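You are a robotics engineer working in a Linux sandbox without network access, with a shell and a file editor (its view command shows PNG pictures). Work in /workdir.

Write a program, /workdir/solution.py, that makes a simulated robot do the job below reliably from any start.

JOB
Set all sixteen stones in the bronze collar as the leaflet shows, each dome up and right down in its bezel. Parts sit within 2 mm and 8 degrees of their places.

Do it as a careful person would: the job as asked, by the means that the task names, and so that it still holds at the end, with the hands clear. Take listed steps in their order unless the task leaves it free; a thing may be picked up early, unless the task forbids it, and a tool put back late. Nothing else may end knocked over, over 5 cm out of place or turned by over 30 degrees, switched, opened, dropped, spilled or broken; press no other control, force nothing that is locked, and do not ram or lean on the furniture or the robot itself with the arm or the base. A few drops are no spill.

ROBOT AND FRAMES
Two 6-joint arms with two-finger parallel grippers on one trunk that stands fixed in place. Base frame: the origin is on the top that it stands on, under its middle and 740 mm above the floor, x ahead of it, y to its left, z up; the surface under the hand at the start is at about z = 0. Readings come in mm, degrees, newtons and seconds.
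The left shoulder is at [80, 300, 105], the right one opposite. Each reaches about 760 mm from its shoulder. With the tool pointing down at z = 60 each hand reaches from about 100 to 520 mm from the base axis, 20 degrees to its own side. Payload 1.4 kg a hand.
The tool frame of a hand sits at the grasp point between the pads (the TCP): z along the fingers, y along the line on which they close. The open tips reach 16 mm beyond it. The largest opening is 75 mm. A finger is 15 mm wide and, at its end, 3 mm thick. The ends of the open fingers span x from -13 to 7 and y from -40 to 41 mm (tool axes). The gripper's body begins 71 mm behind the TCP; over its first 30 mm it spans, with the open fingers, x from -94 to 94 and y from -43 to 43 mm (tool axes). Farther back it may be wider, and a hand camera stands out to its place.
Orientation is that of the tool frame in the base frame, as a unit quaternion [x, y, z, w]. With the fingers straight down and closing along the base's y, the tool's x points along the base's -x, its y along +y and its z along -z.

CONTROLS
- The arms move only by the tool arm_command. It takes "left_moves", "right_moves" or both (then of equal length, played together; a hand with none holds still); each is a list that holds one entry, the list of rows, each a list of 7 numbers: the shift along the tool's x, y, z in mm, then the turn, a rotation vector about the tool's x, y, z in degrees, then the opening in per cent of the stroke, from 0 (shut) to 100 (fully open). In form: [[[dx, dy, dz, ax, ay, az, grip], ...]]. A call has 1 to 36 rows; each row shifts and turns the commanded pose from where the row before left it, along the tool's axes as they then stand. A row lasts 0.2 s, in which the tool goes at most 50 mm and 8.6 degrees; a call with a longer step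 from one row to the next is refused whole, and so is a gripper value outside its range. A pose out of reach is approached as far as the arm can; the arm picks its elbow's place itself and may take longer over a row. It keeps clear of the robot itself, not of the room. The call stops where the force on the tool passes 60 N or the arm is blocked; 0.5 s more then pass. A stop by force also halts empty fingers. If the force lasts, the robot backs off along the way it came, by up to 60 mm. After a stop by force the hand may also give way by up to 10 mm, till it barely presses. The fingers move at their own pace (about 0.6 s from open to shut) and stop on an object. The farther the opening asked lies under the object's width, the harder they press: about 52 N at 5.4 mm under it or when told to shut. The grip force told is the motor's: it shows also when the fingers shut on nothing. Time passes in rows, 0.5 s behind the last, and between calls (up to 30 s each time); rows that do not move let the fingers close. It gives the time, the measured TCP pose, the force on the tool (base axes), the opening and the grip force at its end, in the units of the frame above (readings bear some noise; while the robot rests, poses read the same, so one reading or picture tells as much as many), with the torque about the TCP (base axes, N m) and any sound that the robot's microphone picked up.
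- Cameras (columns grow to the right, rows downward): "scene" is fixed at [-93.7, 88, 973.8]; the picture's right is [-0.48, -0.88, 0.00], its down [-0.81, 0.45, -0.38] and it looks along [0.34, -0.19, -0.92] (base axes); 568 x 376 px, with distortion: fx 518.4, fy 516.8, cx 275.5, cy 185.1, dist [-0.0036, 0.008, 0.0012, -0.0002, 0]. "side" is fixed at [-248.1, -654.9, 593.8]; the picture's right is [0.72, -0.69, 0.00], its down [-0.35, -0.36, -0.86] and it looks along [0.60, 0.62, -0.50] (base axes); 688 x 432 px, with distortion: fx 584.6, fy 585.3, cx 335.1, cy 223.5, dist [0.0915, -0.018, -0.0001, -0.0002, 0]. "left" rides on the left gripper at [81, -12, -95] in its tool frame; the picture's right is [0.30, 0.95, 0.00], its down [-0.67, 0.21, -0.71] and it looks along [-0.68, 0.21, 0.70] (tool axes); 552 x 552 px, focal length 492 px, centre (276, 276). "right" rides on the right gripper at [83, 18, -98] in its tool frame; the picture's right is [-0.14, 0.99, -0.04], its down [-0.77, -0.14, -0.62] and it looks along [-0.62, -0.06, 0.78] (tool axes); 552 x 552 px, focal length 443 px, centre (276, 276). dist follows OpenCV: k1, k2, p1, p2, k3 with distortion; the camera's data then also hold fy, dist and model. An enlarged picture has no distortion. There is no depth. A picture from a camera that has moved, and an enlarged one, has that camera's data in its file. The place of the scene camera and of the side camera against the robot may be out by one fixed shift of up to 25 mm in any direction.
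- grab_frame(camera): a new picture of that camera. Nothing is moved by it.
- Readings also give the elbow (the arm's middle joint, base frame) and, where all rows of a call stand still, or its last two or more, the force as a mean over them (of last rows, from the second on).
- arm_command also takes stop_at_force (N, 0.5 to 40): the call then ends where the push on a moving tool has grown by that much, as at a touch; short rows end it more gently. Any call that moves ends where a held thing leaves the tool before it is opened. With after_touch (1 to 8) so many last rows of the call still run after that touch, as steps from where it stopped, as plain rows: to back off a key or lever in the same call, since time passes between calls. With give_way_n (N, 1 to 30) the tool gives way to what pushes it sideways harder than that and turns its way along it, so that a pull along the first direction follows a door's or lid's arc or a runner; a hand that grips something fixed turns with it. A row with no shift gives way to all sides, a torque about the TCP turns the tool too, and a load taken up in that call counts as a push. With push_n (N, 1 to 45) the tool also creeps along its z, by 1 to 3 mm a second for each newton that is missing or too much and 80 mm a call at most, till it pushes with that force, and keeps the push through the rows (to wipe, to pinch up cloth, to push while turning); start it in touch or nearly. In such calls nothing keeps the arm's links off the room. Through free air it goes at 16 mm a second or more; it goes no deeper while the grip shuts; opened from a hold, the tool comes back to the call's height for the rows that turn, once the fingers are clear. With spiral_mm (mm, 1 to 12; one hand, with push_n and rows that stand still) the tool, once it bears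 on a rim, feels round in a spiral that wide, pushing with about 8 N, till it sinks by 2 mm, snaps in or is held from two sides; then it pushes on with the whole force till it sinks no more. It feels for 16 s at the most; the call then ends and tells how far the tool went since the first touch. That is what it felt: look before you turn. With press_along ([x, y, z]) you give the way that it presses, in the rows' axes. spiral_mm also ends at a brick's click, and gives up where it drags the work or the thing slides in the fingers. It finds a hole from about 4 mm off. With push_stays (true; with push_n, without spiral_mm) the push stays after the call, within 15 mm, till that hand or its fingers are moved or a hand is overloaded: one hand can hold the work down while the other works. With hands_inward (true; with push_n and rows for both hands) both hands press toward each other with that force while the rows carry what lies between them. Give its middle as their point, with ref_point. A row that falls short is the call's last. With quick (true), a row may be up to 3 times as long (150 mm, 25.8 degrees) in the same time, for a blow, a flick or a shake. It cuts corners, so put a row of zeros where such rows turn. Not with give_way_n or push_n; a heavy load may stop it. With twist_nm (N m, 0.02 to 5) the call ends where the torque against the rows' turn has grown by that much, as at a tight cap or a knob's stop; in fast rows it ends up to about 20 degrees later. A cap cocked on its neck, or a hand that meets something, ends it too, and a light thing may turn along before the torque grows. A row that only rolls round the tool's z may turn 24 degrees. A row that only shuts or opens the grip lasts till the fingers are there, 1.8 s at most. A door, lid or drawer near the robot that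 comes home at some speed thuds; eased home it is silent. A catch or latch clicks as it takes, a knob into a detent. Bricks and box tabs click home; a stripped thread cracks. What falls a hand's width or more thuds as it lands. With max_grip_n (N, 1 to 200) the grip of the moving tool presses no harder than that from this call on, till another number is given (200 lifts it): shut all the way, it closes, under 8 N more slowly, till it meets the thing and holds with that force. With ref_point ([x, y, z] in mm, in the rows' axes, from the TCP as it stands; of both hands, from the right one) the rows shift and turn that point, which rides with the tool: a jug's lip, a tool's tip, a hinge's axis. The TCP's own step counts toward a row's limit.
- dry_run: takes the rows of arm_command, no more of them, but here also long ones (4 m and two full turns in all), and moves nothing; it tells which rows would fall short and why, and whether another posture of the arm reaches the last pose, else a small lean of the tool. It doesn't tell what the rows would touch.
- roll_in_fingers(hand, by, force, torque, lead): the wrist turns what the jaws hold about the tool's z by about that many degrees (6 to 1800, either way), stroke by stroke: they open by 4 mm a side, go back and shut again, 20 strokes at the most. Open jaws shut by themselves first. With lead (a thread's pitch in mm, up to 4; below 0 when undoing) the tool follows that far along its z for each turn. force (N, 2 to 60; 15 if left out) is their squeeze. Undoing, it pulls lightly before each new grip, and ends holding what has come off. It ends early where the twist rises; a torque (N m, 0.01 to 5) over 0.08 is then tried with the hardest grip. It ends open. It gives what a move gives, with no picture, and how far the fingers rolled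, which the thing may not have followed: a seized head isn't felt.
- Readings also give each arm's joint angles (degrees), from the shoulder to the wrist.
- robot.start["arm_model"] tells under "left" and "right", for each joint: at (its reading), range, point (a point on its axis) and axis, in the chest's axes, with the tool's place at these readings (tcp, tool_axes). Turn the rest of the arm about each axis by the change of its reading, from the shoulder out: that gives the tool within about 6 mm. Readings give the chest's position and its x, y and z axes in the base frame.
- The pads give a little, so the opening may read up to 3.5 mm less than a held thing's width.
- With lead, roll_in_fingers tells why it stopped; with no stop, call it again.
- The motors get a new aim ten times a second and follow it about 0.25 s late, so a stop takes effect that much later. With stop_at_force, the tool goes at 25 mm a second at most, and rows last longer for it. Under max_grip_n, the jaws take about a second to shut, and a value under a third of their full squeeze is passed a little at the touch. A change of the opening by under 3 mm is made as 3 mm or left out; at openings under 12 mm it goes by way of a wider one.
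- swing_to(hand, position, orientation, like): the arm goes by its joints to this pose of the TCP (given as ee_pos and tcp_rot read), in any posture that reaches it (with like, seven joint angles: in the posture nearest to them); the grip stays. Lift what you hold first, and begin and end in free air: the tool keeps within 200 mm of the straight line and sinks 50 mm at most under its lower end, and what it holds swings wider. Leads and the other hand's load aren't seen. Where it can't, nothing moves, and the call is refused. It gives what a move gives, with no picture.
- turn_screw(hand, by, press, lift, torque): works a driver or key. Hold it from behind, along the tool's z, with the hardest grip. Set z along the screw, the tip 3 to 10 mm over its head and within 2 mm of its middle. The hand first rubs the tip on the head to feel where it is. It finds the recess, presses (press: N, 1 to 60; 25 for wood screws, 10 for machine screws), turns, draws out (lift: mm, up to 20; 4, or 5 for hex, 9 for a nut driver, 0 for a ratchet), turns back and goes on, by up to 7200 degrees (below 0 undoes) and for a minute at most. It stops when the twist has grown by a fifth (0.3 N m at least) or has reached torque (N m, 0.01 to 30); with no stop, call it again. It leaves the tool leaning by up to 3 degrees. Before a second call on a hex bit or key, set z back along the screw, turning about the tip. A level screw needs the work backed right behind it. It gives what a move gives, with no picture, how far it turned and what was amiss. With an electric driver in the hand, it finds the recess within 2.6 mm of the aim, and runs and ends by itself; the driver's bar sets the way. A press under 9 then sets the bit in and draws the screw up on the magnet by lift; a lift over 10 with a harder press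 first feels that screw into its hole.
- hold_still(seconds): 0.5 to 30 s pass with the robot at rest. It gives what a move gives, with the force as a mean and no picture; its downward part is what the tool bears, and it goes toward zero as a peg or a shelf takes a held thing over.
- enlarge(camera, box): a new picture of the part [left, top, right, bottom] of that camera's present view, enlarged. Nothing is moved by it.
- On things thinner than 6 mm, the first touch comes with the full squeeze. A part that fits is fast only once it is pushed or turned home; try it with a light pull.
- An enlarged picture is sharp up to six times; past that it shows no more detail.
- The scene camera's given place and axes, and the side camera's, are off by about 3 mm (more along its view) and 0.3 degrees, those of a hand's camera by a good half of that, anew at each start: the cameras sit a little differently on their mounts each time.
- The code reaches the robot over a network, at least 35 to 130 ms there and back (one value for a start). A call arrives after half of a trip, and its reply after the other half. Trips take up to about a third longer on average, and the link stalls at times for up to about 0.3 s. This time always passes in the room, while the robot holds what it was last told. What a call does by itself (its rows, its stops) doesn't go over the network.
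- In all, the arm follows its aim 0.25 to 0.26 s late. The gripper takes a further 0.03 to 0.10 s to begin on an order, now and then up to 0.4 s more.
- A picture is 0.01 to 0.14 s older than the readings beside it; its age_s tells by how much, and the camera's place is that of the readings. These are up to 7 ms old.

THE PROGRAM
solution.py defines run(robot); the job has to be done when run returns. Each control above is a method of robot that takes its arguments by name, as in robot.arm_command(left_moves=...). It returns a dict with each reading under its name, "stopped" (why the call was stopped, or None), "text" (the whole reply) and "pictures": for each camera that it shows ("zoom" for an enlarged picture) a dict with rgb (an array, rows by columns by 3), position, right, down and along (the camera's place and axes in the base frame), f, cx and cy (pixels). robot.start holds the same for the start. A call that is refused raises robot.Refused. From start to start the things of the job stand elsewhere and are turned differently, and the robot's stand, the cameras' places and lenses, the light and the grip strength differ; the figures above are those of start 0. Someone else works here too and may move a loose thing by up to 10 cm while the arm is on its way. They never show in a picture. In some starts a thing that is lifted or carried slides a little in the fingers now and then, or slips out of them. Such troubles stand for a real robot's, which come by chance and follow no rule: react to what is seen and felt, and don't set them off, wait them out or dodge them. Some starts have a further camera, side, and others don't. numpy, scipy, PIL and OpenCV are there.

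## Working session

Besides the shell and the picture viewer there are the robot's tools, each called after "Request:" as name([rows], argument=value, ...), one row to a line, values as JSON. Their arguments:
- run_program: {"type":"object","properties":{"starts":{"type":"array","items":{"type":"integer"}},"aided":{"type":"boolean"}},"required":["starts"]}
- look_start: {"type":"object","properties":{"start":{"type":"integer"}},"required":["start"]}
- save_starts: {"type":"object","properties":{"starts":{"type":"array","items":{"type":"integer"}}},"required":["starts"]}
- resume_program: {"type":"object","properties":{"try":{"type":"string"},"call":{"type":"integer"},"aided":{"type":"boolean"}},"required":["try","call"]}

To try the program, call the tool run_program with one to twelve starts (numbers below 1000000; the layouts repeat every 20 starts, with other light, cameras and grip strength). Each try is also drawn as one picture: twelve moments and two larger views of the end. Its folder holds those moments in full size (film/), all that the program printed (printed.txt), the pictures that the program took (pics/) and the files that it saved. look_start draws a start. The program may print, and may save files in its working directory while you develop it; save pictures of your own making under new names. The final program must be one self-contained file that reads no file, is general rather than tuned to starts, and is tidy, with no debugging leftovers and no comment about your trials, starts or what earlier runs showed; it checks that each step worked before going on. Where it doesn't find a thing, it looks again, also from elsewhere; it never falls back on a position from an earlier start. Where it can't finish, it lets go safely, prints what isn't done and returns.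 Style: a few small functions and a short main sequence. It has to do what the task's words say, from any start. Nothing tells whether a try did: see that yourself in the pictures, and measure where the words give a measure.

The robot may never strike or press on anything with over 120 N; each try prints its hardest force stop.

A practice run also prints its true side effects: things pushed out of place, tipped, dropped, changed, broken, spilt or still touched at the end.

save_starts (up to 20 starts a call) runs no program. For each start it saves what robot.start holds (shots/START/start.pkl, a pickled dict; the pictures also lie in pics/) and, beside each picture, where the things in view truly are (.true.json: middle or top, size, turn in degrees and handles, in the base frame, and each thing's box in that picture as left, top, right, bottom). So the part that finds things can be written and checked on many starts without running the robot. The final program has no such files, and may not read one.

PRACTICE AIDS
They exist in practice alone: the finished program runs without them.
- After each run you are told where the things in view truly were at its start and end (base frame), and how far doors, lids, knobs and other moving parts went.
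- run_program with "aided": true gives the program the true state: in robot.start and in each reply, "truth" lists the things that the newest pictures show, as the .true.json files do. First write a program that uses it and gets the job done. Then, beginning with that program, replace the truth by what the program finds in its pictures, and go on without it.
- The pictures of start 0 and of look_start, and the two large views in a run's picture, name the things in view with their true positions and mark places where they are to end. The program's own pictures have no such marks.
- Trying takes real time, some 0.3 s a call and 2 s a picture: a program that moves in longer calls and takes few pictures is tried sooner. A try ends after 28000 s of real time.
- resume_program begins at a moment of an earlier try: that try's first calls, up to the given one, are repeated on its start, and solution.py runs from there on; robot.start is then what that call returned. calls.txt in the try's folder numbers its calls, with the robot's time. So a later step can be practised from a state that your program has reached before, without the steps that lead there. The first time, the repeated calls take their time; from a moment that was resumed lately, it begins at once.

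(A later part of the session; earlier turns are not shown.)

```bash
cd /workdir && cat src/p4*.py src/p5*.py src/p6*.py
```

```text
# ---------------------------------------------------------------- seeing the collar

def goldness(rgb):
    return (rgb[..., 1] - rgb[..., 2]) / (rgb[..., 1] + rgb[..., 2] + 12)


def peak_offset(values, index):
    """Sub-sample place of each row's peak."""
    rows = np.arange(len(index))
    a, b, c = (values[rows, index + i] for i in (-1, 0, 1))
    return np.clip(0.5 * (a - c) / np.minimum(a - 2 * b + c, -1e-6), -1, 1)


def edge_normals(view, points, normals, camera=None):
    """The normals of level edges, as they lie in the picture."""
    along = view.project(points + 0.1 * np.cross(UP, normals), camera) - view.project(points, camera)
    return unit(along)[:, ::-1] * (-1, 1)


def collar_edges(view, camera, scale, reach):
    """Search across the expected outline for the step from bronze to the dark pad."""
    points = COLLAR_EDGE * scale
    uv = view.project(points, camera)
    normal = edge_normals(view, points, COLLAR_NORMAL, camera)
    steps = np.arange(-reach - 5, reach + 5.1, 0.5)
    lines = uv[:, None] + normal[:, None] * steps[:, None]
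    rgb, shown = sample(view.rgb, lines), view.shows(lines)
    gold, level = goldness(rgb), rgb @ (0.4, 0.6, -0.7)
    fall = -ndimage.gaussian_filter1d(level, 1.5, axis=1, order=1)[:, 10:-10]
    inside, outside = np.s_[:, 2:-18], np.s_[:, 18:-2]
    score = fall / (np.abs(level[inside]) + 10) * shown[inside] * shown[outside]
    typical = np.percentile(gold[shown], 75) if shown.any() else 1.0
    score *= (gold[inside] - gold[outside] > 0.35 * typical) & (gold[inside] > 0.55 * typical)
    best = np.clip(score.argmax(1), 1, score.shape[1] - 2)
    found = score[np.arange(len(best)), best] > 0.02
    edge = uv + normal * (steps[best + 10] + 0.5 * peak_offset(fall, best))[:, None]
    return found, edge[found], normal[found], shown.all(1).sum()


def track_collar(view, collar, scale, reaches, doubt=30.0):
    """Refine the collar's pose in a picture; give it, its edge points and their share of those in view."""
    start, state = inv(collar) @ view.camera, np.zeros(8)
    sigma = [doubt] * 3 + [doubt / 5] * 3 + [0.3, 0.15]
    for reach in reaches:
        camera = start @ untwist(state)
        found, edge, normal, expected = collar_edges(view, camera, scale, reach)
        if found.sum() < 25:
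            return collar, 0, 0.0
        points = COLLAR_EDGE[found] * scale
        wall = np.outer(((camera[:3, 3] - points) * COLLAR_NORMAL[found]).sum(1) > 0, UP)
        for _ in range(4):
            miss, J = jacobian(lambda v: v[6] + (normal * (
                view.project(points - wall * v[7], start @ untwist(v)) - edge)).sum(1), state)
            noise = max(0.15, 1.5 * np.median(np.abs(miss)))
            weight = 1 / (noise ** 2 + (miss / 2) ** 2 + (miss / 3) ** 4 / noise ** 2)
            state = state + newton_step(miss, J, weight, state, sigma)
    count = int((np.abs(miss) < 0.8).sum())
    return view.camera @ inv(start @ untwist(state)), count, count / max(expected, 1)


def match_collar(view, plane, half, cell, shapes):
    """For each scale and yaw, how well and where the collar's shape matches on a plane."""
    xs = np.arange(-half, half, cell)
    gold = view.flatten(goldness(view.rgb) * (1 - view.hidden), plane, xs, xs)
    for scale, yaw in shapes:
        pattern = np.zeros((101, 101), np.float32)
        for polygon, sign in ((PAD, -1), (COLLAR, 1)):
            corners = apply(turn(Z, yaw), lifted(polygon))[:, :2] * scale / cell + 50
            cv2.fillPoly(pattern, [np.round(corners * 16).astype(np.int32)], sign, shift=4)
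        for sign in (1, -1):
            pattern[pattern == sign] /= (pattern == sign).sum()
        _, score, _, (i, j) = cv2.minMaxLoc(cv2.matchTemplate(gold, pattern, cv2.TM_CCORR))
        yield score, scale, plane @ shift(xs[i + 50], xs[j + 50], 0) @ turn(Z, yaw)


def best_track(view, matches):
    """Of these rough matches, the one that tracks best: pose, edge points, their share, and scale."""
    fits = [(*track_collar(view, guess, scale, (30, 20, 12, 6, 3, 3)), scale) for _, scale, guess in matches]
    return max(fits, key=lambda fit: fit[1])


def search_collar(view, scales, height):
    """Find the collar anywhere in a picture; give its pose and scale, or None."""
    matches = match_collar(view, shift(300, 0, height), 460, 4, product(scales, range(0, 360, 7)))
    collar, _, _, scale = best_track(view, sorted(matches, key=lambda match: -match[0])[:8])
    collar, count, share, _ = best_track(view, [(0, scale, collar @ turn(Z, SCALLOP * i)) for i in range(-3, 4)])
    if count < 0.6 * len(COLLAR_EDGE) or share < 0.82 or angle_between(collar[:3, Z], UP) > 12:
        return None
    return collar, scale


def fit_calibration(arms, sightings, collar, scale):
    """Fit the arms' errors and the collar's pose and scale to all sightings; give these two, and the misfit."""
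    sigma = np.concatenate([[100, 100, 20, 30, 0.1]] + [Arm.ERROR_SIGMA] * len(arms))
    prior = np.r_[collar[:2, 3], 28, heading(collar), 1, np.zeros(len(sigma) - 5)]
    x = np.concatenate([collar[:3, 3], [heading(collar), scale]] + [arm.errors for arm in arms])
    focus = shift(0, -50, 220)

    def misses(x):
        errors, result = dict(zip(arms, np.split(x[5:], len(arms)))), []
        for arm, joints, play, seen in sightings:
            camera = shift(*x[:3]) @ turn(Z, x[3]) @ pose(seen[:3, :3], seen[:3, 3] * x[4])
            model = arm.camera_at(joints, play, errors[arm])
            result.append(twist(inv(model @ focus) @ camera @ focus) / (0.4, 0.4, 0.4, 0.1, 0.1, 0.1))
        return np.concatenate(result)

    for softness in (1e3, 10, 3):
        miss, J = jacobian(misses, x)
        x = x + newton_step(miss, J, 1 / np.hypot(1, miss / softness), x - prior, sigma)
    for arm, errors in zip(arms, np.split(x[5:], len(arms))):
        arm.errors = errors
    misfit = max(np.sqrt(np.mean(misses(x) ** 2)), *(np.linalg.norm(arm.errors[:2]) / 5 for arm in arms))
    return shift(*x[:3]) @ turn(Z, x[3]), x[4], misfit


# ---------------------------------------------------------------- the bench, and ways through it

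COLLAR_HEIGHT, PAD_DEPTH, TRAY_HEIGHT = 31.2, 1.5, 9.0
BLOCK_LOW, BLOCK_HIGH = np.array([-145, -148, -COLLAR_HEIGHT]), np.array([145, 42, -PAD_DEPTH])
CARRY_HEIGHT = 88.0


@dataclass(eq=False)
class Stone:
    """A loose stone; while it is held, its pose is in the tool's axes."""
    kind: str
    cut: Cut
    pose: np.ndarray


@dataclass(eq=False)
class Bezel:
    """A place for a stone; the seat is the set stone's pose in the collar's axes."""
    kind: str
    cut: Cut
    seat: np.ndarray
    filled: bool = False


class Scene:
    """What is known of the bench; the leaflet is given a wide berth until it has been seen."""

    def __init__(self, robot):
        self.arms = [Arm(robot, "left"), Arm(robot, "right")]
        self.working = None
        self.collar, self.scale = None, 1.0
        self.leaflet = box(shift(400, 0, 0) @ turn(Y, 20), (0, -270, 0), (200, 270, 400))
        self.trays, self.stones, self.bezels = [], [], []
        self.last_handled = np.array([300.0, 0, 0])

    def table(self):
        return 0.0 if self.collar is None else self.collar[Z, 3] - COLLAR_HEIGHT * self.scale

    def body(self, cut):
        return cut.body * self.scale

    def bodies(self):
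        """The bodies of all known stones: loose, set or held."""
        places = [(stone.cut, stone.pose) for stone in self.stones]
        places += [(bezel.cut, self.collar @ bezel.seat) for bezel in self.bezels if bezel.filled]
        places += [(arm.load.cut, arm.tool() @ arm.load.pose) for arm in self.arms if arm.load]
        return [apply(place, self.body(cut)) for cut, place in places]

    def block(self):
        if self.collar is None:
            return box(np.eye(4), (90, -290, 0), (470, 230, 50))
        return box(self.collar, BLOCK_LOW * self.scale, BLOCK_HIGH * self.scale)

    def furniture(self):
        """The leaflet, the mast and the feet of the arms."""
        floor = shift(0, 0, self.table())
        feet = [box(floor @ shift(60, y, 0), (-55, -117, 0), (50, 117, 70)) for y in (300, -300)]
        return [self.leaflet, box(floor, (-55, -55, 0), (55, 55, 110)), box(floor, (-90, -25, 0), (25, 25, 900)), *feet]

    def obstacles(self, *without):
        boxes = [box(shift(0, 0, self.table()), (-500, -900, -100), (900, 900, -1)), self.block()]
        boxes += [bounds(stone.pose, self.body(stone.cut)) for stone in self.stones if stone not in without]
        for bezel in (bezel for bezel in self.bezels if bezel not in without):
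            top = HALF_HEIGHT if bezel.filled else RIM_HEIGHT - HALF_HEIGHT
            boxes.append(bounds(self.collar @ bezel.seat, np.minimum(bezel.cut.body, (99, 99, top)) * self.scale))
        return boxes + self.trays + self.furniture()

    def ground(self, points):
        """The points, let down on the table, a tray or the block."""
        points = lifted(np.asarray(points)[:, :2], self.table() + 2)
        on_block, on_tray = gaps(points, [self.block()]) < 0, gaps(points, [self.block()] + self.trays) < 0
        height = np.where(on_block, (COLLAR_HEIGHT - PAD_DEPTH) * self.scale, TRAY_HEIGHT * on_tray)
        return points + np.outer(height - 2, UP)

    def nearest_arms(self, point):
        return sorted(self.arms, key=lambda arm: -arm.side * point[Y] - 80 * (arm is self.working))

    def misses(self, kind):
        """Whether fewer loose stones of this kind are known than are still to be set."""
        wanted = Counter(bezel.cut for bezel in self.bezels if bezel.kind == kind and not bezel.filled)
        return bool(wanted - Counter(stone.cut for stone in self.stones if stone.kind == kind))


def finger_points():
    zs, *columns = np.array(FINGER[::-1], float).T
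    levels = [(z, *(np.interp(z, zs, c) for c in columns)) for z in (16, 11, 5, -3, -14, -30, -50, -72)]
    return np.array([(x, y, z) for z, x0, x1, thick in levels for x in np.linspace(x0, x1, 4) for y in (0, thick)])


FINGER_POINTS = finger_points()


def clearance(arm, q, width, boxes):
    """The least room that the hand and its load have at these joint angles, from the boxes and the robot."""
    camera = arm.camera_at(q)
    tool, pitch = camera @ inv(arm.eye), link_frames(arm.side, q)[0]
    finger = FINGER_POINTS + (0, width / 2, 0)
    local = np.vstack([finger, finger * (1, -1, 1), (-44, 0, -100), (20, 0, -105)])
    points = np.vstack([apply(tool, local), camera[:3, 3], apply(pitch, [(0, 0, 0), (65, 0, 0), (0, 0, 74)])])
    radii = np.r_[0.06 * (TIP - local[:-2, Z]), 50, 20, 24, 45, 48, 55]
    shoulder = shift(60, 300 * arm.side, 105) @ turn(Z, -arm.side * q[0]) @ shift(20, 0, 0)
    robot = [box(shoulder, (-62, -46, -110), (36, 46, 36)),
             box(shoulder @ turn(Y, q[1]), (-34, -40, 0), (34, 40, UPPER_ARM)),
             box(shift(60, -300 * arm.side, 0) @ turn(Z, -30 * arm.side), (-50, -60, 70), (300, 60, 500))]
    return (gaps(points, boxes + robot) - radii).min()


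def free_ways(scene, arm, goal, width):
    """Joint angles along free ways to the goal: straight, over the top, or by the middle of the arm's range."""
    start, boxes = arm.joints(), scene.obstacles()
    ends = [(forward(arm.side, q), clearance(arm, q, width, boxes)) for q in (start, goal)]

    def free(q, flare):
        tool = forward(arm.side, q)
        needed = min(room - 2.5 + flare * distance(tool, end) for end, room in ends)
        return clearance(arm, q, width, boxes) > min(needed, 20 if arm.load else 14)

    def raised(q, height, over=None):
        tool = arm.camera_at(q) @ inv(arm.eye)
        tool[:3, 3] = *(tool[:2, 3] if over is None else over), max(tool[Z, 3], scene.table() + height)
        return np.clip(arm.solve(tool), JOINT_LOW, JOINT_HIGH)

    def detours():
        yield []
        for x, height in product((None, 280, 220, 340), CARRY_HEIGHT + np.array([0, 25, 60, 100])):
            middle = [] if x is None else [raised(q, height, (x, 220 * arm.side)) for q in (start, goal)]
            yield [raised(start, height), *middle, raised(goal, height)]
            if middle:
                yield middle

    for flare, detour in ((flare, detour) for flare in (0.12, 0.03) for detour in detours()):
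        stops = [start, *detour, goal]
        way = [q for a, b in zip(stops, stops[1:]) if np.abs(a - b).max() > 0.05 for q in arm.line(a, b, 25)]
        if all(free(q, flare) for q in way):
            yield way or [goal]


def parking(arm):
    return shift(250, 410 * arm.side, 170) @ turn(Z, 30 * arm.side) @ turn(Y, -15) @ DOWN


def reach_posture(scene, arm, q):
    """Go to these joint angles, with the other arm out of the way; tell whether there was a way."""
    width = max(arm.opening, arm.read("width"))
    for way in islice(free_ways(scene, arm, q, width), 12):
        if scene.working is not arm:
            travel(scene, scene.working, parking(scene.working))
            scene.working = arm
        if arm.can_follow(way, width):
            arm.follow(way)
            return True
    return False


def travel(scene, arm, tool):
    if not reach_posture(scene, arm, np.clip(arm.solve(tool), JOINT_LOW, JOINT_HIGH)):
        arm.mishaps.append(tool)
        raise Trouble("there is no free way for the hand")


GAZES = np.array([turn(Z, yaw) @ turn(Y, pitch) @ turn(X, lean) @ DOWN for yaw, pitch, lean in
                  product(range(-180, 180, 15), range(-60, 31, 10), (-25, -12, 0, 12, 25))])


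def blocked(point, sights, boxes):
    """How much of a stone at this point is hidden from each direction, from 0 to 1."""
    probes = point + sights[:, None] * np.array([12, 18, 26, 36, 50, 70, 100, 140])[:, None]
    return ramp(gaps(probes.reshape(-1, 3), boxes).reshape(len(sights), -1).min(1), 8, -4)


def aim_camera(scene, arm, point, reach, cost):
    """Bring the camera to face a point; cost rates the directions from the point to the camera."""
    boxes, now, options = scene.obstacles(), arm.joints(), []
    ratings = cost(GAZES[:, :3, :3] @ -arm.sight()) + 12 * np.abs(GAZES[:, Z, Y])
    for i in np.argsort(ratings):
        if len(options) > 7 and ratings[i] > min(option[0] for option in options):
            break
        tool = arm.gazing(point, GAZES[i], reach)
        if joint_room(inverse(arm.side, tool)) > -6:
            q = arm.solve(tool)
            if joint_room(q) > 0 and clearance(arm, q, STROKE, boxes) > 18:
                options.append((ratings[i] + 0.08 * np.abs(q - now).max(), q))
    reached = any(reach_posture(scene, arm, q) for _, q in sorted(options, key=lambda option: option[0])[:8])
    if reached and not arm.load and arm.opening < STROKE:
        arm.set_opening(STROKE)
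    return reached


def toward(direction):
    return lambda sights: angle_between(sights, np.asarray(direction, float))


# ---------------------------------------------------------------- seeing stones

CELL = 0.7
DIRECTIONS = 24


def likeness(rgb, kind, strict=0):
    """How well each pixel's colour suits a kind of stone, from 0 to 1; strict may be -1, 0 or 1."""
    hue, saturation, value = cv2.split(cv2.cvtColor(rgb, cv2.COLOR_RGB2HSV))
    if kind == HOWLITE:
        return ramp(saturation, 0.4, 0.25)
    if kind == RUBBER:
        return ramp(value / (np.percentile(value, 8) + 5), 2.0, 1.4)
    middle, spread, least = KINDS[kind]
    suits = ramp(np.abs((hue - middle + 180) % 360 - 180) / spread + 0.3 * (strict > 0), 1.2, 0.8)
    saturation *= value / (value + 4)
    if strict < 0:
        least = np.clip(np.percentile(saturation * suits, 60) + 0.14, least / 2, least)
    return suits * ramp(saturation, least - 0.08, least + 0.08)


class Sighting:
    """What a close view shows of the outline of a stone, whose polished edge mirrors what is round it."""

    def __init__(self, view, kind, point):
        self.view, self.scale = view, view.px_per_mm(point)
        smooth, near = cv2.GaussianBlur(view.rgb, (0, 0), 1.5), 2 * int(min(0.6 * self.scale, 20)) * (kind in KINDS) + 1
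        self.maybe = cv2.dilate(likeness(smooth, kind, -1), np.ones((near, near), np.uint8))
        self.like = likeness(smooth, kind, 1)
        self.contrast = 0.75 * ramp(self.like.mean(), 0.4, 0.25)
        tone = np.log(view.rgb + 20)
        self.tone = cv2.GaussianBlur(tone, (0, 0), 1.3) - 0.8 * cv2.GaussianBlur(tone, (0, 0), 5)
        grain = np.median(np.linalg.norm(np.diff(self.tone[::4], axis=1), axis=2))
        self.faint = 0.002 + 2.5 * grain

    def evidence(self, slope, inside, outside):
        return slope ** 2 / (slope ** 2 + self.faint ** 2) * (0.25 + 0.75 * inside) * (1 - self.contrast * outside)

    def outline(self, body, count):
        """Points on a body's silhouette: in the picture, their normals there, and in space."""
        uv = self.view.project(body)
        order = cv2.convexHull(uv.astype(np.float32), returnPoints=False)[:, 0]
        points, normals = resample(np.hstack([uv[order], body[order]]), count)
        return points[:, :2], normals, points[:, 2:]

    def cells(self, uv, normals):
        way = np.round(np.arctan2(normals[:, Y], normals[:, X]) * DIRECTIONS / (2 * np.pi)).astype(int)
        column, row = (uv / (CELL * self.scale)).astype(int).T
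        return way % DIRECTIONS, row, column

    @cached_property
    def edge_map(self):
        """Coarse evidence of an outline, by the direction that it faces and by its place."""
        gx, gy = (cv2.Sobel(self.tone, -1, *order, scale=1 / 8) for order in ((1, 0), (0, 1)))
        a, b = (cv2.GaussianBlur(part.sum(2), (0, 0), 1.5)[::2, ::2] for part in (gx * gx - gy * gy, 2 * gx * gy))
        slope = np.sqrt(np.hypot(a, b))
        sharp = (slope > 0.6 * self.faint) & (self.view.hidden[::2, ::2] == 0)
        uv, angle = 2 * np.argwhere(sharp)[:, ::-1] + 0.5, np.arctan2(b, a)[sharp] / 2
        edges = np.zeros((DIRECTIONS, *(np.array(self.like.shape) / (CELL * self.scale) + 1).astype(int)), np.float32)
        for sign in (1, -1):
            normals = sign * np.column_stack([np.cos(angle), np.sin(angle)])
            inside, outside = (ndimage.map_coordinates(like, (uv + normals * out * self.scale).T[::-1], order=0)
                               for like, out in ((self.maybe, -0.8), (self.like, 0.7)))
            np.maximum.at(edges, self.cells(uv, normals), self.evidence(slope[sharp], inside, outside))
        return (edges + ndimage.maximum_filter(edges, (3, 1, 1), mode="wrap")
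                + 2 * ndimage.maximum_filter(edges, 3, mode="wrap")) / 4

    def scan(self, bodies, middle, offsets):
        """Coarse scores of each body at each offset."""
        moves = (self.view.project(middle + offsets) - self.view.project(middle)) / (CELL * self.scale)
        reach = int(np.abs(moves).max()) + 1
        padded = np.pad((255 * self.edge_map).astype(np.uint8), ((0, 0), (reach, reach), (reach, reach)))
        windows = np.lib.stride_tricks.sliding_window_view(padded, (2 * reach + 1,) * 2, (1, 2))
        columns, rows = np.round(moves + reach).astype(int).T
        scores = np.zeros((len(bodies), len(offsets)), np.uint16)
        for score, body in zip(scores, bodies):
            uv, normals, _ = self.outline(body, 40)
            uv = np.clip(uv, 0, np.array(self.like.shape[::-1]) - 1)
            score += windows[self.cells(uv, normals)].sum(0, dtype=np.uint16)[rows, columns] // 4
        return scores

    def edges(self, uv, normals, reach, outermost=True):
        """Across an outline: how far off the best edge lies, in mm, and how good it is."""
        steps = np.arange(-reach - 0.8, reach + 0.81, 0.08)
        lines = uv[:, None] + normals[:, None] * steps[:, None] * self.scale
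        along = normals[:, None, ::-1] * (-1, 1) * self.scale
        tone = sum(sample(self.tone, lines + along * aside) for aside in (-0.35, 0, 0.35)) / 3
        slope = np.linalg.norm(tone[:, 11:-9] - tone[:, 9:-11], axis=2) / (0.16 * self.scale)
        maybe, like, steps = sample(self.maybe, lines), sample(self.like, lines), steps[10:-10]
        score = self.evidence(slope, np.maximum(maybe[:, :-20], maybe[:, 5:-15]), like[:, 16:-4] * outermost)
        score *= (1 - 0.7 * (steps / reach) ** 2) * (slope >= ndimage.maximum_filter1d(slope, 9))
        best = np.clip(score.argmax(1), 1, len(steps) - 2)
        shown = self.view.shows(lines[:, [6, -7]]).all(1)
        return steps[best] + 0.08 * peak_offset(slope, best), score.max(1) * shown, shown

    def foot_evidence(self, body, foot):
        """Above 0 where the sharp rim of the flat foot shows inside the outline, below 0 where it should but doesn't."""
        if len(foot) < 3 or angle_between(foot.mean(0) - body.mean(0), self.view.camera[:3, 3] - foot.mean(0)) > 75:
            return 0.0
        border, outward, _ = self.outline(body, 60)
        uv, normals, _ = self.outline(foot, 60)
        inside = ((border * outward).sum(1) - uv @ outward.T).min(1) > 0.5 * self.scale
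        miss, good, shown = self.edges(uv, normals, 0.32, outermost=False)
        return np.mean((good * np.exp(-0.5 * (miss / 0.15) ** 2) - 0.4) * inside * shown)


@dataclass
class Fit:
    pose: np.ndarray
    score: float
    seen: float


def refine(sightings, body, start, sigma, slack=0.6, reaches=(1.6, 1.2, 0.8, 0.48, 0.48, 0.32)):
    """Fit a body's outlines to the edges; sigma is the doubt about its pose, slack that about each view."""
    state, spread = np.zeros(6 + 2 * len(sightings)), np.r_[sigma, [slack] * 2 * len(sightings)]
    for reach in reaches:
        placed, rows, misses, goods, seen = start @ untwist(state), [], [], [], 0
        for i, sighting in zip(range(6, len(state), 2), sightings):
            uv, normals, points = sighting.outline(apply(placed, body), 80)
            miss, good, shown = sighting.edges(uv + state[i:i + 2] * sighting.scale, normals, reach)
            view, J = sighting.view, np.zeros((len(uv), len(state)))
            outward = unit(view.ray(uv + normals) - view.ray(uv)) @ start[:3, :3]
            J[:, :3], J[:, 3:6] = outward, np.radians(np.cross((points - placed[:3, 3]) @ start[:3, :3], outward))
            J[:, i:i + 2] = normals
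            rows.append(J), misses.append(miss), goods.append(good)
            seen += shown.sum()
        J, miss, good = map(np.concatenate, (rows, misses, goods))
        left = miss
        for softness in (reach / 2, reach / 4, reach / 4):
            step = newton_step(-miss, J, 10 * good / (1 + (left / softness) ** 2) ** 2, state, spread)
            left = miss - J @ step
        state = state + step
    score = (good * np.exp(-0.5 * (left / (0.4 * reaches[-1])) ** 2)).sum() / max(seen, 0.4 * len(good))
    placed, foot = start @ untwist(state), slice(len(body) // (len(DOME) + 2))
    shifted = [apply(placed, body) + s.view.camera[:3, :2] @ off for s, off in zip(sightings, state[6:].reshape(-1, 2))]
    rim = np.mean([s.foot_evidence(points, points[foot]) for s, points in zip(sightings, shifted)])
    return Fit(placed, score + 0.4 * rim - 0.01 * np.mean(np.square(state[6:] / slack)), seen / len(good))


def orientations(cut, tilts, step):
    """Rotations that cover these tilts, about a step apart."""
    spins = np.linspace(0, 360 / cut.turns, math.ceil(360 / cut.turns / step), endpoint=False)
    return [turn(Z, swing) @ turn(Y, tilt) @ turn(Z, spin) for tilt in tilts for spin in spins for swing in
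            np.linspace(0, 360, max(1, round(360 * math.sin(math.radians(tilt)) / step)), endpoint=False)]


def search(sightings, body, rotations, middle, span, count, doubt=20.0):
    """The likeliest poses of a body near a point, refined, the best first."""
    offsets = grid(*(np.arange(-half, half + 0.1) for half in span))
    bodies = [apply(rotation, body) + middle for rotation in rotations]
    scores = sum(sighting.scan(bodies, middle, offsets) for sighting in sightings)
    starts = [shift(*middle + offsets[scores[i].argmax()]) @ rotations[i] for i in np.argsort(scores.max(1))[-count:]]
    fits = [refine(sightings, body, start, [3] * 3 + [doubt] * 3) for start in starts]
    return sorted(fits, key=lambda fit: -fit.score)
```

```bash
cd /workdir && cat src/p7*.py src/p8*.py
```

```text
# ---------------------------------------------------------------- calibration

def find_collar(scene, arms):
    """Look for the collar from one side after another; give the view, the collar's pose and its scale."""
    known = scene.collar is not None
    middle = apply(scene.collar, COLLAR_MIDDLE) if known else np.array([290.0, -30, 30])
    reaches = (330, 420, 280) if known else (420, 350, 290)
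    for out, aside, arm, reach in product((0.4, 0.9, -0.2), (0, -70, 70), arms, reaches):
        if aim_camera(scene, arm, middle + (0, aside, 0), reach, toward((-0.3, out * arm.side, 1))):
            view = arm.look()
            view.hide(scene.bodies(), 0)
            if found := search_collar(view, [scene.scale] if known else (0.9, 1, 1.1), middle[Z]):
                return view, *found
    raise Trouble("the collar was not found")


def spread_postures(scene, arm, count):
    """Postures that show the collar and differ as much as may be."""
    middle, boxes = apply(scene.collar, COLLAR_MIDDLE), scene.obstacles()
    tools = [arm.gazing(middle, rotation, reach) for rotation, reach in zip(GAZES, cycle((200, 280, 360)))]
    postures = [arm.solve(tool) for tool in tools if tool[Z, Z] < -0.8 and 100 < tool[Z, 3] < 260]
    postures = [q for q in postures if joint_room(q) > 0 and clearance(arm, q, STROKE, boxes) > 40]
    chosen = [arm.joints()]
    for _ in range(min(count, len(postures))):
        chosen.append(max(postures, key=lambda q: np.linalg.norm((chosen - q) * (2, 1, 1, 1, 1.5, 0.5), axis=1).min()))
    return chosen[1:]


def calibrate_arm(scene, arm, sightings):
    def learn(view, collar, scale):
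        seen = inv(collar) @ view.camera
        sightings.append((arm, view.joints, view.play, pose(seen[:3, :3], seen[:3, 3] / scale)))
        scene.collar, scene.scale, misfit = fit_calibration(scene.arms, sightings, collar, scale)
        return misfit

    misfits = [learn(*find_collar(scene, [arm]))]
    postures = spread_postures(scene, arm, 12)
    while postures:
        if reach_posture(scene, arm, postures.pop(int(np.argmin(np.abs(postures - arm.joints()).max(1))))):
            view = arm.look()
            matches = match_collar(view, scene.collar, 250, 4, product([scene.scale], (-5, 0, 5)))
            collar, count, share, _ = best_track(view, [(0, scene.scale, scene.collar), *matches])
            if count > 150 and share > 0.7:
                misfits.append(learn(view, collar, scene.scale))
    if len(misfits) < 8 or misfits[-1] > 2.5:
        raise Trouble(f"the {arm.hand} arm could not be calibrated")


def fingertip_offset(arm):
    """How far the fingertips are seen from their expected places, in the tool's axes."""
    rows, sides = [], []
    for body in finger_bodies(arm.read("width"))[0:6:3]:
        corner, tip = body[2], body[body[:, X] > -10]
        view = arm.look(apply(arm.tool(), corner))
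        view.camera, view.hidden = arm.eye, 0 * view.hidden
        fit = search([Sighting(view, RUBBER, corner)], tip - corner, [np.eye(4)], corner, (7, 7, 0), 1, 0.3)[0]
        ray = unit(fit.pose[:3, 3] - arm.eye[:3, 3])
        rows.append(np.eye(3) - np.outer(ray, ray))
        sides.append(rows[-1] @ (arm.eye[:3, 3] - corner))
    return np.linalg.lstsq(np.vstack(rows), np.concatenate(sides), rcond=None)[0]


def calibrate_eye(scene, arm):
    """Find the camera's place against the fingers; two looks before different backgrounds must agree."""
    offsets = []
    for x, y in product((240, 290, 340), (410, 360, 310)):
        travel(scene, arm, shift(x, y * arm.side, 150) @ turn(Y, -15) @ DOWN)
        offset = fingertip_offset(arm)
        for other in offsets:
            if np.linalg.norm(offset - other) < 0.6:
                arm.eye = shift(*-(offset + other) / 2) @ arm.eye
                return
        offsets.append(offset)
    raise Trouble("the fingertips were not found")


def calibrate(scene):
    sightings, scene.collar = [], None
    for arm in scene.arms:
        arm.errors = np.zeros_like(arm.errors)
    for arm in scene.arms:
        calibrate_arm(scene, arm, sightings)
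        calibrate_eye(scene, arm)


def relocate_collar(scene):
    """See whether the block still stands where it did."""
    view, collar, _ = find_collar(scene, [scene.working] if scene.working.load else scene.nearest_arms((0, 0)))
    middle = view.at_height(view.project(apply(collar, COLLAR_MIDDLE)), scene.collar[Z, 3])
    level = shift(*middle) @ turn(Z, heading(collar)) @ shift(*-COLLAR_MIDDLE)
    if distance(level, scene.collar) > 3.5 or abs(heading(inv(level) @ scene.collar)) > 1:
        scene.collar = level


# ---------------------------------------------------------------- the leaflet

LEAFLET_WIDTH, LEAFLET_HEIGHT, LEAFLET_LEAN = 420, 300, 30
# On the sheet, from the middle of its lower edge: each panel's top left corner, and the plan in the last one.
PANELS = np.array([(-202 + 101 * column, 271 - 88 * row) for row in range(3) for column in range(4)])
STEP_ICON, PLAN_ORIGIN, PLAN_SCALE = np.array([90.2, -9.0]), np.array([151.7, 62.0]), 0.32


def locate_leaflet(scene, views):
    """The sheet's pose, from the pattern of its panels."""
    xs, ys = np.arange(-500, 500, 2.0), np.arange(0, 272, 2.0)
    pattern = np.zeros((len(ys), LEAFLET_WIDTH // 2 + 1), np.float32)
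    for number, (x, y) in enumerate((PANELS + (LEAFLET_WIDTH // 2, 0)) // 2):
        y += 3 * (number >= 10)
        pattern[y - 41:y - 11, x + 3:x + 49] = 2 if number in (0, 10, 11) else 1
    pattern -= pattern.mean()
    levels = [np.log(view.rgb[..., 2] + 10) for view in views]
    inks = [(ndimage.grey_closing(level, 120) - level) * (1 - view.hidden) for view, level in zip(views, levels)]

    def match(x, yaw):
        sheet = shift(x, 0, scene.table() + 2) @ turn(Z, yaw - 90) @ turn(X, 90 - LEAFLET_LEAN)
        ink = sum(view.flatten(ink, sheet, xs, ys) for view, ink in zip(views, inks))
        scores = cv2.matchTemplate(ink, pattern, cv2.TM_CCORR)[0]
        return scores.max(), x, yaw, sheet @ shift(xs[scores.argmax()] + LEAFLET_WIDTH / 2, 0, 0)

    x, yaw = 470, 0
    for step, count in ((14, 7), (4, 3), (1, 3)):
        steps = step * np.arange(-count, count + 1)
        _, x, yaw, sheet = max((match(x + a, yaw + b / 5) for a, b in product(steps, steps)), key=lambda m: m[0])
    return sheet


def printed_kind(views, point, size):
    """The kind of stone whose colour is printed at a point, or None."""
    for view in views:
        uv = view.project(point) + view.px_per_mm(point) * size * grid(*[np.linspace(-1, 1, 5)] * 2)[None]
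        if view.shows(uv).all():
            hue, saturation, _ = cv2.cvtColor(np.median(sample(view.rgb, uv), 1)[None], cv2.COLOR_RGB2HSV)[0, 0]
            nearest = min(KINDS, key=lambda kind: abs((hue - KINDS[kind][0] + 180) % 360 - 180))
            return nearest if saturation > 0.25 else HOWLITE
    return None


def printed_bezels(scene, close, views, sheet):
    """The bezels in the order of the steps; empty unless these agree with the plan in the close view."""
    _, _, drawn = next(match_collar(close, sheet @ shift(*PLAN_ORIGIN, 0), 60, 1, [(PLAN_SCALE, 0)]))
    plan, ordered = [], []
    for cut, radius, angle in STEPS:
        for angle in sorted({angle, -angle}):
            kind = printed_kind([close], apply(drawn, lifted(PLAN_SCALE * polar(radius, angle))), 1)
            plan.append(Bezel(kind, cut, turn(Z, angle) @ shift(0, -radius * scene.scale, HALF_HEIGHT * scene.scale)))
    for (cut, _, angle), panel in zip(STEPS, PANELS[1:]):
        kind = printed_kind(views, apply(sheet, lifted(panel + STEP_ICON)), 3)
        step = [bezel for bezel in plan if kind and (bezel.kind, bezel.cut) == (kind, cut) and bezel not in ordered]
        if len(step) != (2 if angle else 1):
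            return []
        ordered += step
    return ordered


def paper_white(view):
    pixels = cv2.blur(view.rgb, (3, 3)).reshape(-1, 3)
    white = np.median(pixels[pixels.min(1) >= np.percentile(pixels.min(1), 93)], 0)
    return white / white.mean()


def read_leaflet(scene):
    """Find the leaflet, balance the cameras on its paper, and read which stone goes where, and when."""
    views, plans = [], []
    sheet = shift(470, -20, 0) @ turn(Z, -90) @ turn(X, 90 - LEAFLET_LEAN)
    for (aside, height), arm in product(((0.35, 0.4), (0.15, 0.8), (0.6, 0.2), (0, 0.6)), scene.arms[::-1]):
        point, side = apply(sheet, (0, LEAFLET_HEIGHT * height, 0)), toward((-1, aside * arm.side, 0.5))
        if not any(aim_camera(scene, arm, point, reach, side) for reach in (480, 420)):
            continue
        arm.white = np.ones(3)
        arm.white = paper_white(arm.look())
        views.insert(0, arm.look())
        sheet = locate_leaflet(scene, views)
        plans.append(arm.look(apply(sheet, lifted(PLAN_ORIGIN)), 80))
        scene.bezels = max((printed_bezels(scene, plan, views, sheet) for plan in plans), key=len)
        if scene.bezels and len(views) > 1:
            scene.leaflet = box(sheet, (-LEAFLET_WIDTH / 2 - 3, -10, -150), (LEAFLET_WIDTH / 2 + 3, LEAFLET_HEIGHT, 3))
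            return
    raise Trouble("the leaflet could not be read")


# ---------------------------------------------------------------- finding the stones

TRAY_HALF = np.array([115.0, 65.0])
GOOD_FIT = 0.42


def survey(scene, near, side=(-0.1, 0, 1)):
    """Views that together cover the bench, beginning near a point."""
    cells = scene.ground(grid(np.arange(130, 560, 30), np.arange(-510, 511, 30)))
    cells = cells[gaps(cells, scene.furniture()) > 5]
    cells = cells[np.argsort(np.linalg.norm(cells[:, :2] - near[:2], axis=1))]
    while len(cells):
        close = np.linalg.norm(cells - cells[0], axis=1) < 110
        point = cells[close].mean(0)
        cells = cells[(np.linalg.norm(cells - point, axis=1) > 35) & (np.arange(len(cells)) > 0)]
        for arm, reach in product(scene.nearest_arms(point), (370, 280)):
            if aim_camera(scene, arm, point, reach, toward(side)):
                view = arm.look()
                view.hide_boxes(scene.furniture())
                around = cells[:, None] + grid((-22, 22), (-22, 22), (8,))
                cells = cells[~view.shows(view.project(around)).all(1)] if len(cells) else cells
                yield view
                break


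def find_trays(scene, views):
    """The two trays, from their thin brown borders."""
    xs, ys, top = np.arange(-60, 700, 2.0), np.arange(-640, 640, 2.0), scene.table() + TRAY_HEIGHT
    lines, counts = 0, 0.1
    for view in views:
        hue, saturation, value = cv2.split(cv2.cvtColor(view.rgb, cv2.COLOR_RGB2HSV))
        brown = (np.abs((hue + 165) % 360 - 180) < 22) & (saturation > 0.25) & (view.hidden == 0)
        line = brown & (value < 0.85 * ndimage.grey_closing(value, 21))
        lines += view.flatten(np.float32(line), shift(0, 0, top), xs, ys)
        counts += view.flatten(np.float32(view.hidden == 0), shift(0, 0, top), xs, ys)
    cells = lifted(grid(ys, xs)[:, ::-1], top - 1)
    lines *= (gaps(cells, [scene.block()]) > 8).reshape(lines.shape) / counts
    trays = []

    def match(yaw, half):
        corners = apply(turn(Z, yaw), lifted((half - 2) * [(1, 1), (1, -1), (-1, -1), (-1, 1)]))[:, :2] / 2 + 75
        pattern = cv2.polylines(np.zeros((151, 151), np.float32), [np.int32(corners * 16)], True, 1, 1, shift=4)
        _, score, _, (i, j) = cv2.minMaxLoc(cv2.matchTemplate(lines, cv2.blur(pattern, (3, 3)), cv2.TM_CCORR))
        return score / pattern.sum(), shift(xs[i + 75], ys[j + 75], top) @ turn(Z, yaw), half

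    for _ in range(2):
        yaws, halves = range(0, 180, 2), TRAY_HALF * np.linspace(0.92, 1.08, 5)[:, None]
        for _ in range(2):
            score, frame, half = max((match(*shape) for shape in product(yaws, halves)), key=lambda m: m[0])
            yaws, halves = heading(frame) + np.arange(-2, 3), half + grid(range(-5, 6), range(-4, 5))
        if score > 0.07:
            trays.append(box(frame, (*-half, -20), (*half, -1)))
            lines *= (gaps(cells, trays) > 8).reshape(lines.shape)
    return trays


def spots(scene, view, kind):
    """Blobs that may be stones of this kind: how strong each is, and where it would lie."""
    middle = view.at_height(np.multiply(view.hidden.shape[::-1], (0.5, 0.4)), scene.table())
    size = max(1.0, view.px_per_mm(middle))
    smooth = cv2.GaussianBlur(view.rgb, (0, 0), 0.7 * size)
    like = likeness(smooth, kind) * (1 - view.hidden)
    for body in scene.bodies():
        like *= 1 - view.cover(body, 2 * size)
    like = cv2.GaussianBlur(like, (0, 0), 3 * size)

    def stands_out(image, rank):
        ring = [ndimage.shift(image, step, order=0, mode="nearest") for step in polar(17 * size, np.arange(0, 360, 45))]
        return image - np.sort(ring, 0)[rank]

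    strength = stands_out(like, 4) * (kind != HOWLITE) * ramp(cv2.blur(like, (int(80 * size),) * 2), 0.5, 0.1)
    if kind in (HOWLITE, "amber"):
        level = np.log(cv2.GaussianBlur(smooth[..., 2 if kind == HOWLITE else 0], (0, 0), 2.5 * size) + 10)
        strength = np.maximum(strength, 0.5 * np.tanh(4 * stands_out(level, 6)) * ramp(like, 0.6, 0.85))
    peaks = np.argwhere((strength == ndimage.maximum_filter(strength, int(22 * size))) & (strength > 0.1) & (like > 0.5))
    for row, column in peaks:
        line = view.at_height((column + 0.5, row + 0.5), scene.table() + np.arange(44.0, 6, -1)[:, None])
        yield strength[row, column], line[np.argmax(line[:, Z] <= scene.ground(line)[:, Z] + HALF_HEIGHT)]


def sight(scene, arm, kind, point, radius=26):
    """A close view of a stone, in which what lies before it is masked."""
    view = arm.look(point, radius)
    eye = view.camera[:3, 3]
    away = math.dist(eye, point)
    view.hide_boxes([scene.block(), scene.leaflet, *scene.trays], away, scene.ground([point])[0, Z] + 3)
    view.hide([body for body in scene.bodies()
               if 8 < math.dist(body.mean(0), point) < 70 and math.dist(body.mean(0), eye) < away], 0.5)
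    return Sighting(view, kind, point)


def face_anew(scene, point, slant, eyes):
    """Face a point at about this slant, from another side than the earlier eyes; give the arm that does, or None."""
    def cost(sights):
        repeats = sum(np.maximum(0, 70 - angle_between(sights, eye - point)) for eye in eyes)
        return np.abs(angle_between(sights, UP) - slant) + 0.7 * repeats + 60 * blocked(point, sights, scene.obstacles())

    for arm, reach in product(scene.nearest_arms(point), (200, 270)):
        if aim_camera(scene, arm, point, reach, cost):
            eyes.append((arm.tool() @ arm.eye)[:3, 3])
            return arm
    return None


def turned_apart(cut, A, B):
    """The angle between two poses of a stone, where its symmetries don't count."""
    turns = (A @ turn(Z, 360 * i / cut.turns) for i in range(cut.turns))
    return math.degrees(math.acos(min(1, max(np.sum(T[:3, :3] * B[:3, :3]) - 1 for T in turns) / 2)))


def fit_cut(scene, sightings, cut, point):
    """Poses in which a stone of this cut may lie near a point; upright ones are a little likelier."""
    body = scene.body(cut)
    fits = search(sightings, body, orientations(cut, [0], 8), point, (8, 8, 11), 2, 1.0)
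    fits += search(sightings, body, orientations(cut, range(18, 181, 18), 18), point + 4 * UP, (7, 7, 14), 16)
    for axis, angle in (*product((X, Y), (90, 180, 270)), *[(Y, 0), (Y, 180)] * 2):
        best = max(fits, key=lambda fit: fit.score).pose
        tumbled = [pose(best[:3, :3], 0) @ turn(axis, angle) @ turn(Z, spin) for spin in (-8, 0, 8)]
        fits += search(sightings, body, tumbled, best[:3, 3], (3, 3, 3), 2)
    return [Fit(fit.pose, fit.score + 0.03 * (tilt(fit.pose) < 3), fit.seen) for fit in fits]


def identify(scene, sightings, kind, point):
    """The likeliest cut and fit of a stone near a point, and its lead over any other reading."""
    fits = [(fit, cut) for cut in {bezel.cut for bezel in scene.bezels if bezel.kind == kind}
            for fit in fit_cut(scene, sightings, cut, point)]
    best, cut = max(fits, key=lambda pair: pair[0].score)
    rivals = [fit.score for fit, other in fits if other is not cut or turned_apart(cut, fit.pose, best.pose) > 20]
    return cut, best, best.score - max(rivals, default=0)


def inspect(scene, kind, point):
    """Look at a spot from several sides, and note the stone if one of this kind lies there."""
    sightings, eyes, fit = [], [], None
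    for slant in (15, 55, 55, 68, 40):
        if not (arm := face_anew(scene, point, slant, eyes)):
            break
        sightings.append(sight(scene, arm, kind, point, 32 if sightings else 38))
        if len(sightings) == 1:
            near = [place for _, place in spots(scene, sightings[0].view, kind) if math.dist(place[:2], point[:2]) < 22]
            point = min(near, key=lambda place: math.dist(place, point), default=point)
        if len(sightings) != 2:
            cut, fit, lead = identify(scene, sightings, kind, point)
            if fit.score < GOOD_FIT - 0.07 or len(sightings) > 2 and min(lead, fit.score - GOOD_FIT) > 0.08:
                break
    if fit and fit.score > GOOD_FIT and all(math.dist(body.mean(0), fit.pose[:3, 3]) > 9 for body in scene.bodies()):
        scene.stones.append(Stone(kind, cut, fit.pose))


def examine(scene, views, kind, least, tried):
    """Inspect the strongest untried spots in these views while stones of this kind are missing."""
    for _ in range(10):
        if not scene.misses(kind):
            return
        fresh = [(strength, point) for view in views for strength, point in spots(scene, view, kind)
                 if strength > least and 60 < point[X] < 600 and abs(point[Y]) < 600
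                 and all(math.dist(point[:2], old[:2]) > 10 for old in tried)]
        if not fresh:
            return
        tried.append(max(fresh, key=lambda spot: spot[0])[1])
        inspect(scene, kind, tried[-1])


def take_stock(scene):
    """Find the trays and the loose stones."""
    views = list(survey(scene, np.array([250, 400 * scene.working.side])))
    scene.trays = find_trays(scene, views)
    for kind in (*KINDS, HOWLITE):
        examine(scene, views, kind, 0.1, [])
    relocate_collar(scene)


def find_again(scene, kind):
    """Search for the missing stones of a kind, from where one was handled last outward, then from other sides."""
    near = scene.ground([scene.last_handled])[0] + HALF_HEIGHT * UP
    inspect(scene, kind, near)
    for side in ((-0.1, 0, 1), (-0.3, 0.5, 1), (-0.3, -0.5, 1)):
        views, tried, sweep = [], [], survey(scene, near, side)
        while scene.misses(kind) and (view := next(sweep, None)):
            views.append(view)
            examine(scene, [view], kind, 0.3 if kind == HOWLITE else 0.5, tried)
        examine(scene, views, kind, 0.1, tried)
```

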